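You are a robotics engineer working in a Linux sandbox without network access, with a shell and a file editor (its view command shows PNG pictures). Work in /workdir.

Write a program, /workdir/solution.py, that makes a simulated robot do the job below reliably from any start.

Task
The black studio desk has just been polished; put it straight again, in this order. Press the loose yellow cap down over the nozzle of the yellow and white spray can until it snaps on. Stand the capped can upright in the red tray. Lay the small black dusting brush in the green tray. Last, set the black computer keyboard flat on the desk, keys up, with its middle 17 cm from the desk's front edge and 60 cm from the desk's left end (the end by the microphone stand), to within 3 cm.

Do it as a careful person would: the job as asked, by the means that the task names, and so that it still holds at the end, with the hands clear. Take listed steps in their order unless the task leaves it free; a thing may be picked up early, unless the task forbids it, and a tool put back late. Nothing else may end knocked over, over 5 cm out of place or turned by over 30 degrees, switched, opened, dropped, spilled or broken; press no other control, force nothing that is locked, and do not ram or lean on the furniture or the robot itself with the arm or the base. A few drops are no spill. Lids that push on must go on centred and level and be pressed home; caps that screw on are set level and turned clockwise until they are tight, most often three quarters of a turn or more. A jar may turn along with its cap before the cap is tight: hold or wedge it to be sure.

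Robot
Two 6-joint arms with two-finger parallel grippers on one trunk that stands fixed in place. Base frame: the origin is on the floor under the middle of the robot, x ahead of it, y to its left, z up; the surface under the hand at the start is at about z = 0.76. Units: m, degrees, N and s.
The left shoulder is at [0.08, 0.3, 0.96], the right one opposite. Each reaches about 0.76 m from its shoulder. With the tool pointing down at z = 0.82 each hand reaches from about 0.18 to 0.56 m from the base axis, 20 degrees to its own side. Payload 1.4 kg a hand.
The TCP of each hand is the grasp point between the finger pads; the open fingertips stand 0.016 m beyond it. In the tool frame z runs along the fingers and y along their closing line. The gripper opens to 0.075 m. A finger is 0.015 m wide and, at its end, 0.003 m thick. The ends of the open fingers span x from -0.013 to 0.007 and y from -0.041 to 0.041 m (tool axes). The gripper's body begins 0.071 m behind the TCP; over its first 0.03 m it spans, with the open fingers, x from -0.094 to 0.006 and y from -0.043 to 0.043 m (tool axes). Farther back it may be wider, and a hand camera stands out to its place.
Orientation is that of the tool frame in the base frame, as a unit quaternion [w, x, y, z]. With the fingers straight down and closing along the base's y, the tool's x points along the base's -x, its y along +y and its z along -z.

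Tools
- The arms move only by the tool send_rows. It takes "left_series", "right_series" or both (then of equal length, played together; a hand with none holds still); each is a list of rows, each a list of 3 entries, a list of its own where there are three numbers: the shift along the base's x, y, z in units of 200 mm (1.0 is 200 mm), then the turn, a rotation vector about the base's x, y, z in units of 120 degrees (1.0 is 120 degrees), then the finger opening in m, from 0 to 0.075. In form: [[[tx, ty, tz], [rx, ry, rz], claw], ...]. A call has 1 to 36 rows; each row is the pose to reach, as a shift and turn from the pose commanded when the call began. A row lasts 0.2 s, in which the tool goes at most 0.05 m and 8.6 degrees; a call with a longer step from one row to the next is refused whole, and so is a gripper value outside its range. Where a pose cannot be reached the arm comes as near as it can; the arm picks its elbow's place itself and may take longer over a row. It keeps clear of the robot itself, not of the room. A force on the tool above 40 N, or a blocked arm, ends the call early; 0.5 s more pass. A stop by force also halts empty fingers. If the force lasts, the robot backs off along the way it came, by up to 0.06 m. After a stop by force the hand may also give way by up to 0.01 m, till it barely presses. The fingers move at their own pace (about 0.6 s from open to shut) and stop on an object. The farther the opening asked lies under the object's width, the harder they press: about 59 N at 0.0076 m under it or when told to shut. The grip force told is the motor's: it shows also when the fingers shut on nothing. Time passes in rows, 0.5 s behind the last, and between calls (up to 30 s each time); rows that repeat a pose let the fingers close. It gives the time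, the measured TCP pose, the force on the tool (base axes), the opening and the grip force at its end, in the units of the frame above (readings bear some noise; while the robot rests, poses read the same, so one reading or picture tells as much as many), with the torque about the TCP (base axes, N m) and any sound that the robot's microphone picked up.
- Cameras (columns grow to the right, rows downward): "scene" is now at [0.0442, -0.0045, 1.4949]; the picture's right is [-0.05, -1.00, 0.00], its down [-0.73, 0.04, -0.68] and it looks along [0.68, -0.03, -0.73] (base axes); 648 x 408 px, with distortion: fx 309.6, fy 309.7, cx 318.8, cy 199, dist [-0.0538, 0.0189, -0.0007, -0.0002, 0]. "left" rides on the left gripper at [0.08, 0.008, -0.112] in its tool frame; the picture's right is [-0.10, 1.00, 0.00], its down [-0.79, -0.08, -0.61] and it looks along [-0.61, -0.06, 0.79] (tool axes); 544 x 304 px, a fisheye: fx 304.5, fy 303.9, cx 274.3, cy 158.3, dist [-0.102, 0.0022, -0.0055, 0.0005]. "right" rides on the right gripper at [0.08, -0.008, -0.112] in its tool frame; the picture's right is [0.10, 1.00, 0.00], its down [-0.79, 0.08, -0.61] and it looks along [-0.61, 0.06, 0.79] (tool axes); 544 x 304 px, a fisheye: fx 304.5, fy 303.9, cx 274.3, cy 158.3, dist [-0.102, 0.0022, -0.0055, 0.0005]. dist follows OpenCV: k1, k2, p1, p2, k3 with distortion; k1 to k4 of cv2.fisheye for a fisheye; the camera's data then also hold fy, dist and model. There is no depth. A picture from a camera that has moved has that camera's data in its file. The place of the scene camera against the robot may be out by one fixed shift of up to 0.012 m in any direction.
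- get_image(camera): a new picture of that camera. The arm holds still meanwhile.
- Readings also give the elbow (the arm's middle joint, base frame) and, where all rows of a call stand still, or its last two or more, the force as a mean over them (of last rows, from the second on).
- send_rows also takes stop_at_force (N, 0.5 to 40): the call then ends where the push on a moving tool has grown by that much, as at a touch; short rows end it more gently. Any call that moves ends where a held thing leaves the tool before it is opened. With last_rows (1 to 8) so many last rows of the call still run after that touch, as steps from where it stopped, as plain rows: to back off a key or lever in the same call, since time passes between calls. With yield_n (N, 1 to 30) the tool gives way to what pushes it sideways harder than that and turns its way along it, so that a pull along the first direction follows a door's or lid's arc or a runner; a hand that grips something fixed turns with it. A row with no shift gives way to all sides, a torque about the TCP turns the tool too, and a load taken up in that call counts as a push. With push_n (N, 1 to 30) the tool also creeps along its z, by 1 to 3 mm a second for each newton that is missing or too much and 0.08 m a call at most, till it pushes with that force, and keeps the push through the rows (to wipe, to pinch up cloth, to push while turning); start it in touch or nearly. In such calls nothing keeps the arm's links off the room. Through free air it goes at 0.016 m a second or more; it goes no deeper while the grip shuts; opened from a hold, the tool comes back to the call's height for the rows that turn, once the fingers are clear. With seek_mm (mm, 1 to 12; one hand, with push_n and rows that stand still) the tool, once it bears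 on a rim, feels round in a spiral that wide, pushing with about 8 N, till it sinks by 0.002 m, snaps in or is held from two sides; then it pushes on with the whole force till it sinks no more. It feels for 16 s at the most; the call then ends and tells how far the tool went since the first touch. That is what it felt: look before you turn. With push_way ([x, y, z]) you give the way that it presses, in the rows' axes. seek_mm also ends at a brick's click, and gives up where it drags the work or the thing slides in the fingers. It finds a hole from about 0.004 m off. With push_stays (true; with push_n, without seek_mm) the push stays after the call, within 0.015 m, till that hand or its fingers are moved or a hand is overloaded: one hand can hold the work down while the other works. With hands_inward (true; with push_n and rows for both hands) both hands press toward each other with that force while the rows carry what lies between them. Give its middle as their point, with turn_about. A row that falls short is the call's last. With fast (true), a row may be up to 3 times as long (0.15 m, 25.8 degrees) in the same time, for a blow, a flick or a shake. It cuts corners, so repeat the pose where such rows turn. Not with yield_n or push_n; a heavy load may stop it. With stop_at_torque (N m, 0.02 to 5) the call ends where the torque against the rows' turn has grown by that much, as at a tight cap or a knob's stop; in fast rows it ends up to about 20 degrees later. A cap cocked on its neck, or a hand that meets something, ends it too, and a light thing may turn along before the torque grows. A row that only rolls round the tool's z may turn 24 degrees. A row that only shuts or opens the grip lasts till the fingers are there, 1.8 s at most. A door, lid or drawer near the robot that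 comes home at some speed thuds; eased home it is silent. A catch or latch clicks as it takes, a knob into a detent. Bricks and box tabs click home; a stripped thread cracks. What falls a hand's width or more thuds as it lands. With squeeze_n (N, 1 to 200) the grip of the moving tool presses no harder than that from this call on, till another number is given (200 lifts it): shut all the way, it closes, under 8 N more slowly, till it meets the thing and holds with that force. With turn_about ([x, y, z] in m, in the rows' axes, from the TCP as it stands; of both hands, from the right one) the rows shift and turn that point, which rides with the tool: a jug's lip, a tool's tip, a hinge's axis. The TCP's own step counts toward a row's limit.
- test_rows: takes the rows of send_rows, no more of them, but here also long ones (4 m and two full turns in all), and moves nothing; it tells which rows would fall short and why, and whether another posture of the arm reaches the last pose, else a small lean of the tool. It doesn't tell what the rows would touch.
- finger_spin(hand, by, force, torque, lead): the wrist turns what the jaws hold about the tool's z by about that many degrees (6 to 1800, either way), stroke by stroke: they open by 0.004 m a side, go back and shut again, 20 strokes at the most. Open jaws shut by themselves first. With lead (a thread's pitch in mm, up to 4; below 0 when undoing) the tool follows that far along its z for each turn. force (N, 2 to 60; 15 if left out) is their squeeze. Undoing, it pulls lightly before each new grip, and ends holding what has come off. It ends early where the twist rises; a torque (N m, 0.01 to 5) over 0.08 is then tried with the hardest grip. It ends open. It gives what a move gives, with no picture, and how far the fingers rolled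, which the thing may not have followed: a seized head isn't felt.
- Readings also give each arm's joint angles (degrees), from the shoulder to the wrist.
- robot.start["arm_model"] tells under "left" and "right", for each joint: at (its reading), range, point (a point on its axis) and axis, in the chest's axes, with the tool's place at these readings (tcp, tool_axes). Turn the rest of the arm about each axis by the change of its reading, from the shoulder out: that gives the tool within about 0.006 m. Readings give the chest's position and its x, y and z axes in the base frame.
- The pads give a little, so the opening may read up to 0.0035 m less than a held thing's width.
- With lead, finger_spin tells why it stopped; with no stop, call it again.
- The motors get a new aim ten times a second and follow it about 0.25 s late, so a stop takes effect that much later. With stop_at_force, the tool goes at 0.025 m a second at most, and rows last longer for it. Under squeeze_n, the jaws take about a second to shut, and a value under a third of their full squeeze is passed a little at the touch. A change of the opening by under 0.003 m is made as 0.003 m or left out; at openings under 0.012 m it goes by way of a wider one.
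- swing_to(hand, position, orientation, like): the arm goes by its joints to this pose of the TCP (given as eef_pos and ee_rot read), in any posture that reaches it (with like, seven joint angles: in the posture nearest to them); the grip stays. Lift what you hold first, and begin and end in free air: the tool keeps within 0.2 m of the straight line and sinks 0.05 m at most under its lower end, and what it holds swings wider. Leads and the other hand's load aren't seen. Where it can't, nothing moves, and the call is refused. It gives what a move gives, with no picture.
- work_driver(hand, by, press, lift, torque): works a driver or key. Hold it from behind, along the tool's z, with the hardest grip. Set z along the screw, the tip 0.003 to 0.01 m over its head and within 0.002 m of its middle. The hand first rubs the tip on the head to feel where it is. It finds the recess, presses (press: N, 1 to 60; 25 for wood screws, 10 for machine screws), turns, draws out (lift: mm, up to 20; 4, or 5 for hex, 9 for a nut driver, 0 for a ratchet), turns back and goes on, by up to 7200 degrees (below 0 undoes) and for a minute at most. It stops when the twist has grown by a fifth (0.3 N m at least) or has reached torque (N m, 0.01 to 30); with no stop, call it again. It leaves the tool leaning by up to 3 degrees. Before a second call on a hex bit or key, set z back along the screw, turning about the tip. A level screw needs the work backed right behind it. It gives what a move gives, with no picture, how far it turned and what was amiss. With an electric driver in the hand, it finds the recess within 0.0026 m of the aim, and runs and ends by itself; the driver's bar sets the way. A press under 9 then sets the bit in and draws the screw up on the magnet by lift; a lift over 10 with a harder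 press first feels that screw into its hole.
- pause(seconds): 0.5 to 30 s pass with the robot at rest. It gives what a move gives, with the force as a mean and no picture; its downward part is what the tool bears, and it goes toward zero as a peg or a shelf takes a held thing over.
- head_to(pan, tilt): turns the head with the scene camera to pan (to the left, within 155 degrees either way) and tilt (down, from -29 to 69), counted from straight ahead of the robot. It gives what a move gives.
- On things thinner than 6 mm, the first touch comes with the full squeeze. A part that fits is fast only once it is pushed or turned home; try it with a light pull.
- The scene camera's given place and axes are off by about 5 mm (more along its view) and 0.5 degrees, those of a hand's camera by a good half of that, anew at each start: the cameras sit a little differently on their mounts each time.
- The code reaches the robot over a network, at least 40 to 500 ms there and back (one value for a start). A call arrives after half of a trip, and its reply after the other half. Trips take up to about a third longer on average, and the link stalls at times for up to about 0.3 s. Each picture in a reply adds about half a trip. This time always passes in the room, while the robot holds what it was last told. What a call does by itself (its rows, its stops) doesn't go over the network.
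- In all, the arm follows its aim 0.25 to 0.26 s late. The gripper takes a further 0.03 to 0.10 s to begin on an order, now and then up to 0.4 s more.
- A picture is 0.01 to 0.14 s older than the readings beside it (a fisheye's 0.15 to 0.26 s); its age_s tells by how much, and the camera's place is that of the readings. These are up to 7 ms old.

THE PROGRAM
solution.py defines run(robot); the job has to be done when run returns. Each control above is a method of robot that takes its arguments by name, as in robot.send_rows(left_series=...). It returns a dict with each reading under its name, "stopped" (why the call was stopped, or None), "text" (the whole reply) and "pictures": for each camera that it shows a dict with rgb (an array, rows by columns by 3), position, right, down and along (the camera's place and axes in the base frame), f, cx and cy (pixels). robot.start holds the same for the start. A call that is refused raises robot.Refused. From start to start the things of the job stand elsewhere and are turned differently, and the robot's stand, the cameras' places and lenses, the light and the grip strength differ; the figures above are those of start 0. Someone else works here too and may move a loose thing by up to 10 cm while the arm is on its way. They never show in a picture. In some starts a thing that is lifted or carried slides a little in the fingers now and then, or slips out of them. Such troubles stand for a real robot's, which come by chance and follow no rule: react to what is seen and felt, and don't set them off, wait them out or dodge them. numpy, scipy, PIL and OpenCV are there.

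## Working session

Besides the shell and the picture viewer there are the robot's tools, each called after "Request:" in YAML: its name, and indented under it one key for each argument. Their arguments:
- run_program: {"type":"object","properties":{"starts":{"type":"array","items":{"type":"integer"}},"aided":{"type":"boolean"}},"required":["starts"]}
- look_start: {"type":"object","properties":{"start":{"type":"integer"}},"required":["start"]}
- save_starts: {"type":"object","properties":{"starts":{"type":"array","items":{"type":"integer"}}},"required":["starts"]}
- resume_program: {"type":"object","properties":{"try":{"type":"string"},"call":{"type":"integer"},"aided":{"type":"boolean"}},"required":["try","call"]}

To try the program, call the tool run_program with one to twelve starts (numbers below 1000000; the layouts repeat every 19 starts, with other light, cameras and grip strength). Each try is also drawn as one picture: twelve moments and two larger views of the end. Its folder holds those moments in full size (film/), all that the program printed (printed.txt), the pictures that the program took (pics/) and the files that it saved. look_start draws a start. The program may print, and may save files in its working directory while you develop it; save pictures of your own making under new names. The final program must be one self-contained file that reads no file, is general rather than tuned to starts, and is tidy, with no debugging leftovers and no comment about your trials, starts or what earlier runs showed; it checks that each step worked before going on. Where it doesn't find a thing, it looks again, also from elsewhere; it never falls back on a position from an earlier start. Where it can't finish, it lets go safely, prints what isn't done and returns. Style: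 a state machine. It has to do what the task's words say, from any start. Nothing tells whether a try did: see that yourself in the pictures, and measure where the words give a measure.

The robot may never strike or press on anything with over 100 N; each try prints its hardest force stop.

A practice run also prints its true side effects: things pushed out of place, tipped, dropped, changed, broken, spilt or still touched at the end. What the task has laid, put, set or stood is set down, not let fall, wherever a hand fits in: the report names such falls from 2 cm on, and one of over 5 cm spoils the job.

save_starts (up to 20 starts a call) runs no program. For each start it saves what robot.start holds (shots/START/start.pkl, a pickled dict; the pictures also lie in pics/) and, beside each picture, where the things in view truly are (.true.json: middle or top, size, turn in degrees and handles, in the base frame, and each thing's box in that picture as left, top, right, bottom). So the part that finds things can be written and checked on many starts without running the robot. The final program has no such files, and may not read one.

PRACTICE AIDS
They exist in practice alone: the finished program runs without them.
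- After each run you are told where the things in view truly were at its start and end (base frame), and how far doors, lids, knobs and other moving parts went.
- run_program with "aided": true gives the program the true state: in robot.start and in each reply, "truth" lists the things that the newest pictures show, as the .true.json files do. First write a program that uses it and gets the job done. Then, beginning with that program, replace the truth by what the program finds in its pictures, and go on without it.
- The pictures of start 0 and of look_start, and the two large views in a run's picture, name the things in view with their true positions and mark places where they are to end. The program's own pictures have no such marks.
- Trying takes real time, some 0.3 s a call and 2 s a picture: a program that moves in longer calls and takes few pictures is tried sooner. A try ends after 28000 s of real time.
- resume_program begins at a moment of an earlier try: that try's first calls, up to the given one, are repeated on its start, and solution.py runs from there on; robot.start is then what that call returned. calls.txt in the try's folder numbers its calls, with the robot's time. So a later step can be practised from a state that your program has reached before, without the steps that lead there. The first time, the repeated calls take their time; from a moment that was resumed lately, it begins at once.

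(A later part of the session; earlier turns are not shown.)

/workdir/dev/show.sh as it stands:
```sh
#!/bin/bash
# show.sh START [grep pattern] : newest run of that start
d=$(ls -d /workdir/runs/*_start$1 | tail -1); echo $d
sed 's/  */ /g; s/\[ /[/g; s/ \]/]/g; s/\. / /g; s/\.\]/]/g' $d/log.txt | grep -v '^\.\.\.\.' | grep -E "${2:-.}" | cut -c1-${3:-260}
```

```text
truly, at the end (base frame, m): furniture polish can middle [0.535, -0.182, 0.86], turned 84.0 degrees; reject tray top [0.53, -0.18, 0.763], turned -90.0 degrees; dusting brush middle [0.483, -0.299, 0.78], turned 1.0 degrees; tested tray top [0.48, -0.3, 0.763], turned 0.0 degrees; computer keyboard middle [0.471, 0.26, 0.768], turned -89.0 degrees; studio desk middle [0.71, -0.572, 0.384], turned -90.0 degrees; microfiber cloth middle [0.418, -0.502, 0.763], its own corners [[0.308, -0.409, 0.763], [0.324, -0.606, 0.763], [0.521, -0.591, 0.766], [0.506, -0.395, 0.763]], 100% lying open; metronome weight middle [0.56, -0.575, 0.902], slid to 0.04 (shut 0.0, open 0.075); metronome rod middle [0.56, -0.575, 0.877], turned to 0.0 degrees (shut 0.0, open 22.0); tested tray middle [0.48, -0.3, 0.772], turned 0.0 degrees; lid middle [0.535, -0.182, 0.953], turned -98.0 degrees; metronome middle [0.599, -0.575, 0.86], turned -90.0 degrees; wireless mouse middle [0.62, -0.35, 0.779], turned -90.0 degrees; metronome winding key middle [0.61, -0.646, 0.79], turned to 0.0 degrees (shut 0.0, open 360.0); reject tray middle [0.53, -0.18, 0.772], turned -90.0 degrees; control key middle [0.419, 0.458, 0.784], slid to -0.0 (shut 0.0, open 0.004)
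truly, parts that move: equals key slides from 0 (shut) to 4 (open) mm: -0 at the start, -0 to -0 on the way, -0 at the end; backspace key slides from 0 (shut) to 4 (open) mm: -0 at the start, -0 to -0 on the way, -0 at the end; close bracket key slides from 0 (shut) to 4 (open) mm: -0 at the start, -0 to -0 on the way, -0 at the end; f ten key slides from 0 (shut) to 4 (open) mm: -0 at the start, -0 to -0 on the way, -0 at the end; f eleven key slides from 0 (shut) to 4 (open) mm: -0 at the start, -0 to -0 on the way, -0 at the end; open bracket key slides from 0 (shut) to 4 (open) mm: -0 at the start, -0 to -0 on the way, -0 at the end; minus key slides from 0 (shut) to 4 (open) mm: -0 at the start, -0 to -0 on the way, -0 at the end; backslash key slides from 0 (shut) to 4 (open) mm: -0 at the start, -0 to -0 on the way, -0 at the end
The desk is put straight.

start 72: the program ran to its end; ended at 319 s after 269 calls; force stops 0; side effects: none; picture: runs/034_start72/film.png
truly, at the start (base frame, m): furniture polish can middle [0.494, -0.065, 0.857], turned 35.0 degrees; reject tray top [0.48, -0.18, 0.763], turned -90.0 degrees; dusting brush middle [0.297, -0.229, 0.777], turned 37.0 degrees; tested tray top [0.43, -0.3, 0.763], turned 0.0 degrees; computer keyboard middle [0.365, 0.353, 0.768], turned -91.0 degrees; studio desk middle [0.66, -0.572, 0.384], turned -90.0 degrees; backspace key middle [0.392, 0.301, 0.784], slid to -0.0 (shut 0.0, open 0.004); f twelve key middle [0.416, 0.292, 0.784], slid to -0.0 (shut 0.0, open 0.004); f eleven key middle [0.416, 0.31, 0.784], slid to -0.0 (shut 0.0, open 0.004); backslash key middle [0.373, 0.297, 0.784], slid to -0.0 (shut 0.0, open 0.004); equals key middle [0.392, 0.329, 0.784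], slid to -0.0 (shut 0.0, open 0.004); insert key middle [0.391, 0.268, 0.784], slid to -0.0 (shut 0.0, open 0.004); close bracket key middle [0.373, 0.32, 0.784], slid to -0.0 (shut 0.0, open 0.004); f ten key middle [0.417, 0.329, 0.784], slid to -0.0 (shut 0.0, open 0.004); print key middle [0.416, 0.268, 0.784], slid to -0.0 (shut 0.0, open 0.004); delete key middle [0.372, 0.269, 0.784], slid to -0.0 (shut 0.0, open 0.004)
truly, at the end (base frame, m): furniture polish can middle [0.483, -0.181, 0.86], turned 39.0 degrees; reject tray top [0.48, -0.18, 0.763], turned -90.0 degrees; dusting brush middle [0.427, -0.299, 0.78], turned 1.0 degrees; tested tray top [0.43, -0.3, 0.763], turned 0.0 degrees; computer keyboard middle [0.415, 0.259, 0.768], turned -89.0 degrees; studio desk middle [0.66, -0.572, 0.384], turned -90.0 degrees; microfiber cloth middle [0.368, -0.502, 0.763], its own corners [[0.258, -0.409, 0.763], [0.274, -0.606, 0.763], [0.471, -0.591, 0.766], [0.456, -0.395, 0.763]], 100% lying open; metronome weight middle [0.51, -0.575, 0.902], slid to 0.04 (shut 0.0, open 0.075); metronome rod middle [0.51, -0.575, 0.877], turned to 0.0 degrees (shut 0.0, open 22.0); tested tray middle [0.43, -0.3, 0.772], turned 0.0 degrees; metronome middle [0.549, -0.575, 0.86], turned -90.0 degrees; lid middle [0.483, -0.181, 0.953], turned -98.0 degrees; wireless mouse middle [0.57, -0.35, 0.779], turned -90.0 degrees; metronome winding key middle [0.56, -0.646, 0.79], turned to 0.0 degrees (shut 0.0, open 360.0); control key middle [0.363, 0.456, 0.784], slid to -0.0 (shut 0.0, open 0.004); system key middle [0.364, 0.433, 0.784], slid to -0.0 (shut 0.0, open 0.004)
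truly, parts that move: backspace key slides from 0 (shut) to 4 (open) mm: -0 at the start, -0 to -0 on the way, -0 at the end; f twelve key slides from 0 (shut) to 4 (open) mm: -0 at the start, -0 to -0 on the way, -0 at the end; f eleven key slides from 0 (shut) to 4 (open) mm: -0 at the start, -0 to -0 on the way, -0 at the end; backslash key slides from 0 (shut) to 4 (open) mm: -0 at the start, -0 to -0 on the way, -0 at the end; equals key slides from 0 (shut) to 4 (open) mm: -0 at the start, -0 to -0 on the way, -0 at the end; insert key slides from 0 (shut) to 4 (open) mm: -0 at the start, -0 to -0 on the way, -0 at the end; close bracket key slides from 0 (shut) to 4 (open) mm: -0 at the start, -0 to -0 on the way, -0 at the end; f ten key slides from 0 (shut) to 4 (open) mm: -0 at the start, -0 to -0 on the way, -0 at the end
take_brush: the brush is not where it should be
The desk is put straight.

start 74: the program ran to its end; ended at 327 s after 261 calls; force stops 0; side effects: none; picture: runs/034_start74/film.png
truly, at the start (base frame, m): furniture polish can middle [0.529, 0.002, 0.857], turned -163.0 degrees; reject tray top [0.58, -0.18, 0.763], turned -90.0 degrees; dusting brush middle [0.487, -0.17, 0.777], turned -86.0 degrees; tested tray top [0.53, -0.3, 0.763], turned 0.0 degrees; computer keyboard middle [0.471, 0.355, 0.768], turned -91.0 degrees; studio desk middle [0.76, -0.572, 0.384], turned -90.0 degrees; right control key middle [0.423, 0.297, 0.784], slid to -0.0 (shut 0.0, open 0.004); menu key middle [0.423, 0.321, 0.784], slid to -0.0 (shut 0.0, open 0.004); left key middle [0.422, 0.272, 0.784], slid to -0.0 (shut 0.0, open 0.004); right shift key middle [0.442, 0.311, 0.784], slid to -0.0 (shut 0.0, open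 0.004); down key middle [0.422, 0.253, 0.784], slid to -0.0 (shut 0.0, open 0.004); function key middle [0.423, 0.344, 0.784], slid to -0.0 (shut 0.0, open 0.004); up key middle [0.441, 0.253, 0.784], slid to -0.0 (shut 0.0, open 0.004); enter key middle [0.46, 0.306, 0.784], slid to -0.0 (shut 0.0, open 0.004); slash key middle [0.442, 0.346, 0.784], slid to -0.0 (shut 0.0, open 0.004); right key middle [0.422, 0.234, 0.784], slid to -0.0 (shut 0.0, open 0.004)
truly, at the end (base frame, m): furniture polish can middle [0.581, -0.18, 0.86], turned -166.0 degrees; reject tray top [0.58, -0.18, 0.763], turned -90.0 degrees; dusting brush middle [0.531, -0.301, 0.78], turned 1.0 degrees; tested tray top [0.53, -0.3, 0.763], turned 0.0 degrees; computer keyboard middle [0.521, 0.256, 0.768], turned -88.0 degrees; studio desk middle [0.76, -0.572, 0.384], turned -90.0 degrees; microfiber cloth middle [0.468, -0.502, 0.763], its own corners [[0.358, -0.409, 0.763], [0.374, -0.606, 0.763], [0.571, -0.591, 0.766], [0.556, -0.395, 0.763]], 100% lying open; metronome weight middle [0.61, -0.575, 0.902], slid to 0.04 (shut 0.0, open 0.075); metronome rod middle [0.61, -0.575, 0.877], turned to 0.0 degrees (shut 0.0, open 22.0); tested tray middle [0.53, -0.3, 0.772], turned 0.0 degrees; lid middle [0.581, -0.18, 0.953], turned -83.0 degrees; metronome middle [0.649, -0.575, 0.86], turned -90.0 degrees; wireless mouse middle [0.67, -0.35, 0.779], turned -90.0 degrees; reject tray middle [0.58, -0.18, 0.772], turned -90.0 degrees
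truly, parts that move: right control key slides from 0 (shut) to 4 (open) mm: -0 at the start, -0 to -0 on the way, -0 at the end; menu key slides from 0 (shut) to 4 (open) mm: -0 at the start, -0 to -0 on the way, -0 at the end; left key slides from 0 (shut) to 4 (open) mm: -0 at the start, -0 to -0 on the way, -0 at the end; right shift key slides from 0 (shut) to 4 (open) mm: -0 at the start, -0 to -0 on the way, -0 at the end; down key slides from 0 (shut) to 4 (open) mm: -0 at the start, -0 to -0 on the way, -0 at the end; function key slides from 0 (shut) to 4 (open) mm: -0 at the start, -0 to -0 on the way, -0 at the end; up key slides from 0 (shut) to 4 (open) mm: -0 at the start, -0 to -0 on the way, -0 at the end; enter key slides from 0 (shut) to 4 (open) mm: -0 at the start, -0 to -0 on the way, -0 at the end
The desk is put straight.

start 75: the program ran to its end; ended at 320 s after 217 calls; force stops 0; side effects: none; picture: runs/034_start75/film.png
truly, at the start (base frame, m): furniture polish can middle [0.553, -0.06, 0.857], turned 116.0 degrees; reject tray top [0.53, -0.23, 0.763], turned -90.0 degrees; dusting brush middle [0.398, -0.26, 0.777], turned 159.0 degrees; tested tray top [0.48, -0.35, 0.763], turned 0.0 degrees; computer keyboard middle [0.366, 0.203, 0.768], turned -91.0 degrees; studio desk middle [0.71, -0.622, 0.384], turned -90.0 degrees; six key middle [0.395, 0.291, 0.784], slid to -0.0 (shut 0.0, open 0.004); five key middle [0.395, 0.31, 0.784], slid to -0.0 (shut 0.0, open 0.004); t key middle [0.376, 0.301, 0.784], slid to -0.0 (shut 0.0, open 0.004); seven key middle [0.394, 0.273, 0.784], slid to -0.0 (shut 0.0, open 0.004); f four key middle [0.419, 0.31, 0.784], slid to -0.0 (shut 0.0, open 0.004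); y key middle [0.376, 0.282, 0.784], slid to -0.0 (shut 0.0, open 0.004); f five key middle [0.419, 0.282, 0.784], slid to -0.0 (shut 0.0, open 0.004); r key middle [0.376, 0.32, 0.784], slid to -0.0 (shut 0.0, open 0.004); four key middle [0.395, 0.329, 0.784], slid to -0.0 (shut 0.0, open 0.004); f three key middle [0.42, 0.328, 0.784], slid to -0.0 (shut 0.0, open 0.004)
truly, at the end (base frame, m): furniture polish can middle [0.534, -0.231, 0.86], turned 112.0 degrees; reject tray top [0.53, -0.23, 0.763], turned -90.0 degrees; dusting brush middle [0.479, -0.35, 0.78], turned -179.0 degrees; tested tray top [0.48, -0.35, 0.763], turned 0.0 degrees; computer keyboard middle [0.474, 0.198, 0.768], turned -91.0 degrees; studio desk middle [0.71, -0.622, 0.384], turned -90.0 degrees; microfiber cloth middle [0.418, -0.552, 0.763], its own corners [[0.308, -0.459, 0.763], [0.324, -0.656, 0.763], [0.521, -0.641, 0.766], [0.506, -0.445, 0.763]], 100% lying open; tested tray middle [0.48, -0.35, 0.772], turned 0.0 degrees; lid middle [0.534, -0.231, 0.953], turned -88.0 degrees; metronome rod middle [0.56, -0.625, 0.877], turned to 0.0 degrees (shut 0.0, open 22.0); metronome middle [0.599, -0.625, 0.86], turned -90.0 degrees; wireless mouse middle [0.62, -0.4, 0.779], turned -90.0 degrees; reject tray middle [0.53, -0.23, 0.772], turned -90.0 degrees; charging plug middle [0.599, -0.253, 0.763], turned -100.0 degrees
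truly, parts that move: six key slides from 0 (shut) to 4 (open) mm: -0 at the start, -0 to -0 on the way, -0 at the end; five key slides from 0 (shut) to 4 (open) mm: -0 at the start, -0 to -0 on the way, -0 at the end; t key slides from 0 (shut) to 4 (open) mm: -0 at the start, -0 to -0 on the way, -0 at the end; seven key slides from 0 (shut) to 4 (open) mm: -0 at the start, -0 to -0 on the way, -0 at the end; f four key slides from 0 (shut) to 4 (open) mm: -0 at the start, -0 to -0 on the way, -0 at the end; y key slides from 0 (shut) to 4 (open) mm: -0 at the start, -0 to -0 on the way, -0 at the end; f five key slides from 0 (shut) to 4 (open) mm: -0 at the start, -0 to -0 on the way, -0 at the end; r key slides from 0 (shut) to 4 (open) mm: -0 at the start, -0 to -0 on the way, -0 at the end
stand_can: the red tray is not where it should be
The desk is put straight.

start 59: the program ran to its end; ended at 290 s after 245 calls; force stops 0; side effects: none; picture: runs/034_start59/film.png
truly, at the start (base frame, m): furniture polish can middle [0.415, -0.179, 0.857], turned 170.0 degrees; reject tray top [0.53, -0.23, 0.763], turned -90.0 degrees; dusting brush middle [0.349, -0.367, 0.777], turned -175.0 degrees; tested tray top [0.48, -0.35, 0.763], turned 0.0 degrees; computer keyboard middle [0.384, 0.269, 0.768], turned -91.0 degrees; studio desk middle [0.71, -0.622, 0.384], turned -90.0 degrees; o key middle [0.393, 0.292, 0.784], slid to -0.0 (shut 0.0, open 0.004); i key middle [0.393, 0.311, 0.784], slid to -0.0 (shut 0.0, open 0.004); nine key middle [0.412, 0.301, 0.784], slid to -0.0 (shut 0.0, open 0.004); zero key middle [0.411, 0.283, 0.784], slid to -0.0 (shut 0.0, open 0.004); eight key middle [0.412, 0.32, 0.784], slid to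 -0.0 (shut 0.0, open 0.004); k key middle [0.374, 0.307, 0.784], slid to -0.0 (shut 0.0, open 0.004); l key middle [0.374, 0.288, 0.784], slid to -0.0 (shut 0.0, open 0.004); p key middle [0.393, 0.274, 0.784], slid to -0.0 (shut 0.0, open 0.004); u key middle [0.393, 0.33, 0.784], slid to -0.0 (shut 0.0, open 0.004); j key middle [0.375, 0.325, 0.784], slid to -0.0 (shut 0.0, open 0.004)
truly, at the end (base frame, m): furniture polish can middle [0.535, -0.231, 0.86], turned 175.0 degrees; reject tray top [0.53, -0.23, 0.763], turned -90.0 degrees; dusting brush middle [0.48, -0.348, 0.78], turned -179.0 degrees; tested tray top [0.48, -0.35, 0.763], turned 0.0 degrees; computer keyboard middle [0.471, 0.204, 0.768], turned -90.0 degrees; studio desk middle [0.71, -0.622, 0.384], turned -90.0 degrees; microfiber cloth middle [0.418, -0.552, 0.763], its own corners [[0.308, -0.459, 0.763], [0.324, -0.656, 0.763], [0.521, -0.641, 0.766], [0.506, -0.445, 0.763]], 100% lying open; tested tray middle [0.48, -0.35, 0.772], turned 0.0 degrees; lid middle [0.535, -0.231, 0.953], turned -98.0 degrees; metronome rod middle [0.56, -0.625, 0.877], turned to 0.0 degrees (shut 0.0, open 22.0); metronome middle [0.599, -0.625, 0.86], turned -90.0 degrees; wireless mouse middle [0.62, -0.4, 0.779], turned -90.0 degrees; reject tray middle [0.53, -0.23, 0.772], turned -90.0 degrees; charging plug middle [0.599, -0.253, 0.763], turned -100.0 degrees; control key middle [0.423, 0.402, 0.784], slid to -0.0 (shut 0.0, open 0.004)
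truly, parts that move: o key slides from 0 (shut) to 4 (open) mm: -0 at the start, -0 to -0 on the way, -0 at the end; i key slides from 0 (shut) to 4 (open) mm: -0 at the start, -0 to -0 on the way, -0 at the end; nine key slides from 0 (shut) to 4 (open) mm: -0 at the start, -0 to -0 on the way, -0 at the end; zero key slides from 0 (shut) to 4 (open) mm: -0 at the start, -0 to -0 on the way, -0 at the end; eight key slides from 0 (shut) to 4 (open) mm: -0 at the start, -0 to -0 on the way, -0 at the end; k key slides from 0 (shut) to 4 (open) mm: -0 at the start, -0 to -0 on the way, -0 at the end; l key slides from 0 (shut) to 4 (open) mm: -0 at the start, -0 to -0 on the way, -0 at the end; p key slides from 0 (shut) to 4 (open) mm: -0 at the start, -0 to -0 on the way, -0 at the end
The desk is put straight.

start 76: the program ran to its end; ended at 394 s after 302 calls; force stops 0; side effects: none; picture: runs/034_start76/film.png
truly, at the start (base frame, m): furniture polish can middle [0.547, -0.022, 0.857], turned 81.0 degrees; reject tray top [0.53, -0.13, 0.763], turned -90.0 degrees; dusting brush middle [0.413, -0.145, 0.777], turned -149.0 degrees; tested tray top [0.48, -0.25, 0.763], turned 0.0 degrees; computer keyboard middle [0.418, 0.46, 0.768], turned -91.0 degrees; studio desk middle [0.71, -0.522, 0.384], turned -90.0 degrees; keypad five key middle [0.406, 0.297, 0.784], slid to -0.0 (shut 0.0, open 0.004); keypad two key middle [0.387, 0.297, 0.784], slid to -0.0 (shut 0.0, open 0.004); keypad four key middle [0.406, 0.315, 0.784], slid to -0.0 (shut 0.0, open 0.004); keypad one key middle [0.387, 0.315, 0.784], slid to -0.0 (shut 0.0, open 0.004); keypad six key middle [0.405, 0.278, 0.784], slid to -0.0 (shut 0.0, open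 0.004); keypad three key middle [0.387, 0.278, 0.784], slid to -0.0 (shut 0.0, open 0.004); keypad eight key middle [0.424, 0.296, 0.784], slid to -0.0 (shut 0.0, open 0.004); keypad seven key middle [0.425, 0.315, 0.784], slid to -0.0 (shut 0.0, open 0.004); keypad zero key middle [0.368, 0.306, 0.784], slid to -0.0 (shut 0.0, open 0.004); keypad nine key middle [0.424, 0.278, 0.784], slid to -0.0 (shut 0.0, open 0.004)
truly, at the end (base frame, m): furniture polish can middle [0.531, -0.129, 0.86], turned 83.0 degrees; reject tray top [0.53, -0.13, 0.763], turned -90.0 degrees; dusting brush middle [0.382, -0.221, 0.774], turned -138.0 degrees; tested tray top [0.48, -0.251, 0.763], turned 0.0 degrees; computer keyboard middle [0.418, 0.46, 0.768], turned -91.0 degrees; studio desk middle [0.71, -0.522, 0.384], turned -90.0 degrees; microfiber cloth middle [0.418, -0.452, 0.763], its own corners [[0.308, -0.359, 0.763], [0.324, -0.556, 0.763], [0.521, -0.541, 0.766], [0.506, -0.345, 0.763]], 100% lying open; metronome weight middle [0.56, -0.525, 0.902], slid to 0.04 (shut 0.0, open 0.075); metronome rod middle [0.56, -0.525, 0.877], turned to 0.0 degrees (shut 0.0, open 22.0); metronome middle [0.599, -0.525, 0.86], turned -90.0 degrees; tested tray middle [0.48, -0.251, 0.772], turned 0.0 degrees; space bar middle [0.372, 0.542, 0.784], slid to -0.0 (shut 0.0, open 0.004); alt key middle [0.373, 0.613, 0.784], slid to -0.0 (shut 0.0, open 0.004); right alt key middle [0.371, 0.472, 0.784], slid to -0.0 (shut 0.0, open 0.004); system key middle [0.373, 0.636, 0.784], slid to -0.0 (shut 0.0, open 0.004); function key middle [0.37, 0.449, 0.784], slid to -0.0 (shut 0.0, open 0.004)
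truly, parts that move: keypad five key slides from 0 (shut) to 4 (open) mm: -0 at the start, -0 to -0 on the way, -0 at the end; keypad two key slides from 0 (shut) to 4 (open) mm: -0 at the start, -0 to -0 on the way, -0 at the end; keypad four key slides from 0 (shut) to 4 (open) mm: -0 at the start, -0 to -0 on the way, -0 at the end; keypad one key slides from 0 (shut) to 4 (open) mm: -0 at the start, -0 to -0 on the way, -0 at the end; keypad six key slides from 0 (shut) to 4 (open) mm: -0 at the start, -0 to -0 on the way, -0 at the end; keypad three key slides from 0 (shut) to 4 (open) mm: -0 at the start, -0 to -0 on the way, -0 at the end; keypad eight key slides from 0 (shut) to 4 (open) mm: -0 at the start, -0 to -0 on the way, -0 at the end; keypad seven key slides from 0 (shut) to 4 (open) mm: -0 at the start, -0 to -0 on the way, -0 at the end
take_brush: the brush is not where it should be
take_brush: the right arm was hindered: stopped in row 5 (right hand): the held thing left the tool; the commanded pose is now the measured one
take_brush: the brush is not where it should be
take_brush: the brush is not where it should be
take_brush: the brush is not where it should be
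take_brush: no clear way to the brush
take_brush: no clear way to the brush
take_brush: the brush is not where it should be
Not done: brush not in the green tray; keyboard not in its place
```

```bash
cd /workdir/dev; wc -l p*.py x_*.py; ./show.sh 64 . 200 | tail -80
```

```text
  165 p1_geom.py
  339 p2_vision.py
  226 p3_shapes.py
   60 p4_find.py
   37 p5_body.py
   87 p6_room.py
  272 p7_arm.py
  711 p8_job.py
   53 x_arm.py
   28 x_dbg.py
    7 x_kb.py
   28 x_log.py
    2 x_tmp.py
 2015 total
 304 r [542 -355 824] miss [4 -0.5 9 -0.1 -1.5 -0.4] w27.0
 L 306 err [-2.9 -3.9 -10.7 0.1 -4.2 1.7] bru? [540 -354 791] 0.4/0.4 tilt 3.3 can [590 -238 763] 1.0/1.0 red [586 -234 760] 1.0/0.9 gre [541 -355 760] 1.0/1.0 inhand [15.8 -0.2 24.5]
 307 r [536 -354 819] miss [2 -1.6 2.3 -0.3 -0.6 0] w27.0
 308 r [537 -355 820] miss [0.7 -0.1 1.3 0.3 -0.1 -0.1] w27.0
 L 310 err [-2.6 -3.1 -10.9 0.1 -4.3 1.8] bru [526 -354 788] 0.0/0.8 tilt 3.3 can [590 -238 763] 1.0/1.0 red [586 -234 760] 0.9/1.0 gre [541 -355 760] 0.9/1.0 inhand [24.8 0 22.4]
 311 r [549 -355 823] miss [-0.3 -0.2 0.4 -0.1 0.1 -0] w27.0
 L 313 err [-2.4 -4.3 -9.9 0.1 -4.3 1.7] bru [536 -356 793] 0.1/0.7 tilt 3.0 can [591 -238 763] 1.0/0.9 red [586 -234 760] 0.9/1.0 gre [541 -355 760] 1.0/1.0 inhand [24.2 -0.3 20.9]
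 314 r [547 -356 818] miss [1.2 -0.2 0.1 0.2 -0 0] w27.0
 315 r [550 -357 815] miss [-0.8 0.8 -1.9 0 0.2 0.1] w27.0
 316 r [553 -357 814] miss [-4 0.7 -5.4 0 1 0.1] w27.0
 317 r [553 -356 812] miss [-3.3 0.8 -8.6 0 1.1 0] w27.0
 318 r [547 -356 819] miss [5.4 -0.6 15.4 -0.1 -2.1 -0] w27.0
 L 320 err [-1.5 -5.3 -9.4 0.1 -4.3 1.7] bru? [534 -357 784] 0.1/0.7 tilt 1.3 can [590 -238 763] 1.0/0.9 red [586 -234 760] 0.9/1.0 gre [542 -355 760] 0.9/1.0 inhand [24.2 -0.3 20.9]
 321 r [560 -356 826] miss [-0.3 1.1 -4.5 -0.1 1 -0] w27.0
 322 r [562 -355 823] miss [-1.6 -0.3 -1.1 0.2 -0.2 -0.1] w27.0
 L 324 err [-1.6 -5 -9.5 0.1 -4.3 1.7] bru [542 -354 798] 0.3/0.7 tilt 1.8 can [590 -238 763] 1.0/0.9 red [586 -234 760] 0.9/1.0 gre [543 -355 760] 0.9/1.0 inhand [27.7 0.1 14.4]
 325 r [570 -356 820] miss [-2.5 0.7 -3.7 -0.1 0.6 0.1] w27.0
 326 r [570 -355 819] miss [-2.1 0.3 -2.9 0 0.6 0.2] w27.0
 327 r [570 -355 819] miss [-2.1 0.3 -2.8 0 0.6 0.2] w27.0
 328 r [570 -355 819] miss [-2 0.2 -2.8 0 0.6 0.2] w27.0
 329 r [570 -355 819] miss [-2 0.2 -2.7 -0.1 0.6 0] w27.0
 L 331 err [-1.4 -4.9 -9.5 0.4 -4.4 2.1] bru [544 -355 798] 0.0/0.8 tilt 1.3 can [590 -238 763] 1.0/0.9 red [586 -234 760] 0.9/0.9 gre [543 -355 760] 0.1/0.9 inhand [30.7 0.3 9.9]
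 332 r [574 -355 820] miss [-1.5 -0.7 -6.4 0 0.5 0.1] w27.0
 333 r [574 -355 819] miss [-1.3 -0.5 -6.1 0 0.5 0.1] w27.0
 334 r [574 -355 819] miss [-1.3 -0.6 -5.9 0.2 0.3 0] w27.0
 335 r [574 -356 818] miss [-1.3 0.7 -5.3 0.1 0.4 -0.1] w27.0
 336 r [574 -355 818] miss [-1.1 -0 -5 0.2 0.4 -0.1] w27.0
 L 338 err [-1.1 -4.4 -9.7 0.4 -4.5 2.1] bru [548 -355 798] 0.5/0.8 tilt 1.1 can [590 -238 763] 1.0/0.9 red [586 -234 760] 0.9/0.9 gre [543 -355 760] 0.1/0.9 inhand [30.9 0.3 9.1]
 339 r [573 -355 818] miss [-1 0 -9.5 0.2 0.5 -0] w27.0
 340 r [567 -355 819] miss [6.7 -0.3 21.2 -0.3 -1.9 -0.2] w27.0
!! The brush does not go down into the green tray as it is held.
== put_down 341 t 386.2
 342 r [444 -237 819] miss [-6.4 -3.2 -14.5 -0.8 1.6 -0.4] w27.0
 L 344 err [-3.7 -3.1 -10.1 -0.5 -4.4 1] bru? [424 -246 798] 0.8/0.7 tilt 2.2 can [590 -238 763] 1.0/1.0 red [585 -234 760] 1.0/0.9 gre! [543 -355 760] 0.0/0.0 inhand [30.9 0.3 9.1]
!! put_down: the green tray is not where it should be
== back_off 345 t 391.0
 345 r [433 -237 831] miss [12.5 2.5 29.2 0.6 -3.7 0] w27.0
== put_down 346 t 394.0
 347 r [443 -222 820] miss [-6.5 3.8 -15.1 0.4 2.1 0.1] w27.3
 348 r [453 -220 818] miss [-15.8 1.5 -24.5 0 4.2 0.1] w27.3
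 349 r [452 -220 816] miss [-15.2 1.1 -22.8 0.1 3.9 0.1] w27.3
 350 r [451 -220 815] miss [-14.4 1.3 -21 -0.2 4.5 0.2] w27.3
 351 r [451 -220 814] miss [-14.4 1.3 -20.3 0.2 4.2 0.4] w27.5
 352 r [451 -220 814] miss [-14.5 1 -20.5 0.5 4.2 0.3] w27.5
!! put_down: the right hand is held up
== back_off 353 t 402.7
 353 r [421 -215 824] miss [30.6 -4.1 30.5 -0.1 -7.3 0.3] w27.3
== put_down 354 t 404.9
 355 r [437 -198 819] miss [-0.1 0.4 -13.9 -0.5 1.1 0.4] w27.3
 356 r [448 -191 817] miss [-11.8 -5.8 -23.6 -1.3 2.9 -0.4] w27.3
 357 r [452 -192 811] miss [-15 -5.5 -17.5 -1.6 3.9 -0.1] w27.8
 358 r [451 -192 811] miss [-14.8 -5.2 -17.2 -1.3 4.2 -0.1] w27.8
 359 r [451 -192 811] miss [-14.5 -5.2 -17.2 -1.3 3.9 -0] w27.8
 360 r [450 -192 810] miss [-13.7 -5 -16.5 -1.3 4.1 -0.1] w27.8
!! put_down: the right hand is held up
== back_off 361 t 413.4
 361 r [415 -204 816] miss [35.1 11.4 34.4 2.9 -8.7 0.2] w27.5
== put_down 362 t 415.4
 363 r [433 -179 814] miss [3.7 3.3 -9 0.7 0.8 -0.2] w27.8
 364 r [446 -173 812] miss [-9.8 -3.4 -18.4 -0.6 2.3 -0.2] w27.5
 365 r [446 -173 811] miss [-9.7 -3.2 -17.4 -0.6 2.5 -0.2] w27.5
 366 r [447 -172 808] miss [-10.7 -3.6 -13.8 -0.9 3.1 0.1] w27.5
 367 r [447 -173 807] miss [-10.6 -3.4 -13.3 -1 3.1 0.1] w27.5
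 368 r [447 -173 807] miss [-10.7 -2.8 -13.1 -0.8 2.9 0.2] w27.5
!! put_down: the right hand is held up
== back_off 369 t 423.8
 369 r [417 -180 815] miss [30.4 7 32 1.6 -7.8 0.1] w27.5
== give_up 370 t 425.8
== put_down 370 t 425.8
 371 r [431 -157 808] miss [4.4 2.7 -3.8 -0 -0.3 -0] w27.5
 372 r [439 -154 807] miss [-3.6 -1.1 -13.8 -0.2 1.2 0.1] w27.5
 373 r [444 -152 806] miss [-8.1 -3 -12.8 -0.8 2.1 0.2] w27.5
 374 r [444 -152 806] miss [-7.9 -3 -12.5 -0.5 1.9 0.1] w27.5
 375 r [444 -152 806] miss [-8.2 -2.4 -12.1 -0.7 2.1 0.2] w27.5
 376 r [444 -152 805] miss [-8.4 -2.8 -11.1 -0.9 2.4 -0.1] w27.5
 377 r [445 -151 805] miss [-6.5 -2.5 -14 -0.7 1.9 -0] w27.5
 378 r [445 -151 805] miss [-0.3 0 0.1 -0 0.1 0.1] w27.5
 380 r [403 -167 831] miss [19.4 6.1 28.8 1.6 -4.6 -0.1] w75.1
 382 r [320 -449 997] miss [0.1 -1.2 2.7 -0.8 -0.6 0.3] w75.1
!! Not done: brush not in the green tray; keyboard not in its place
```

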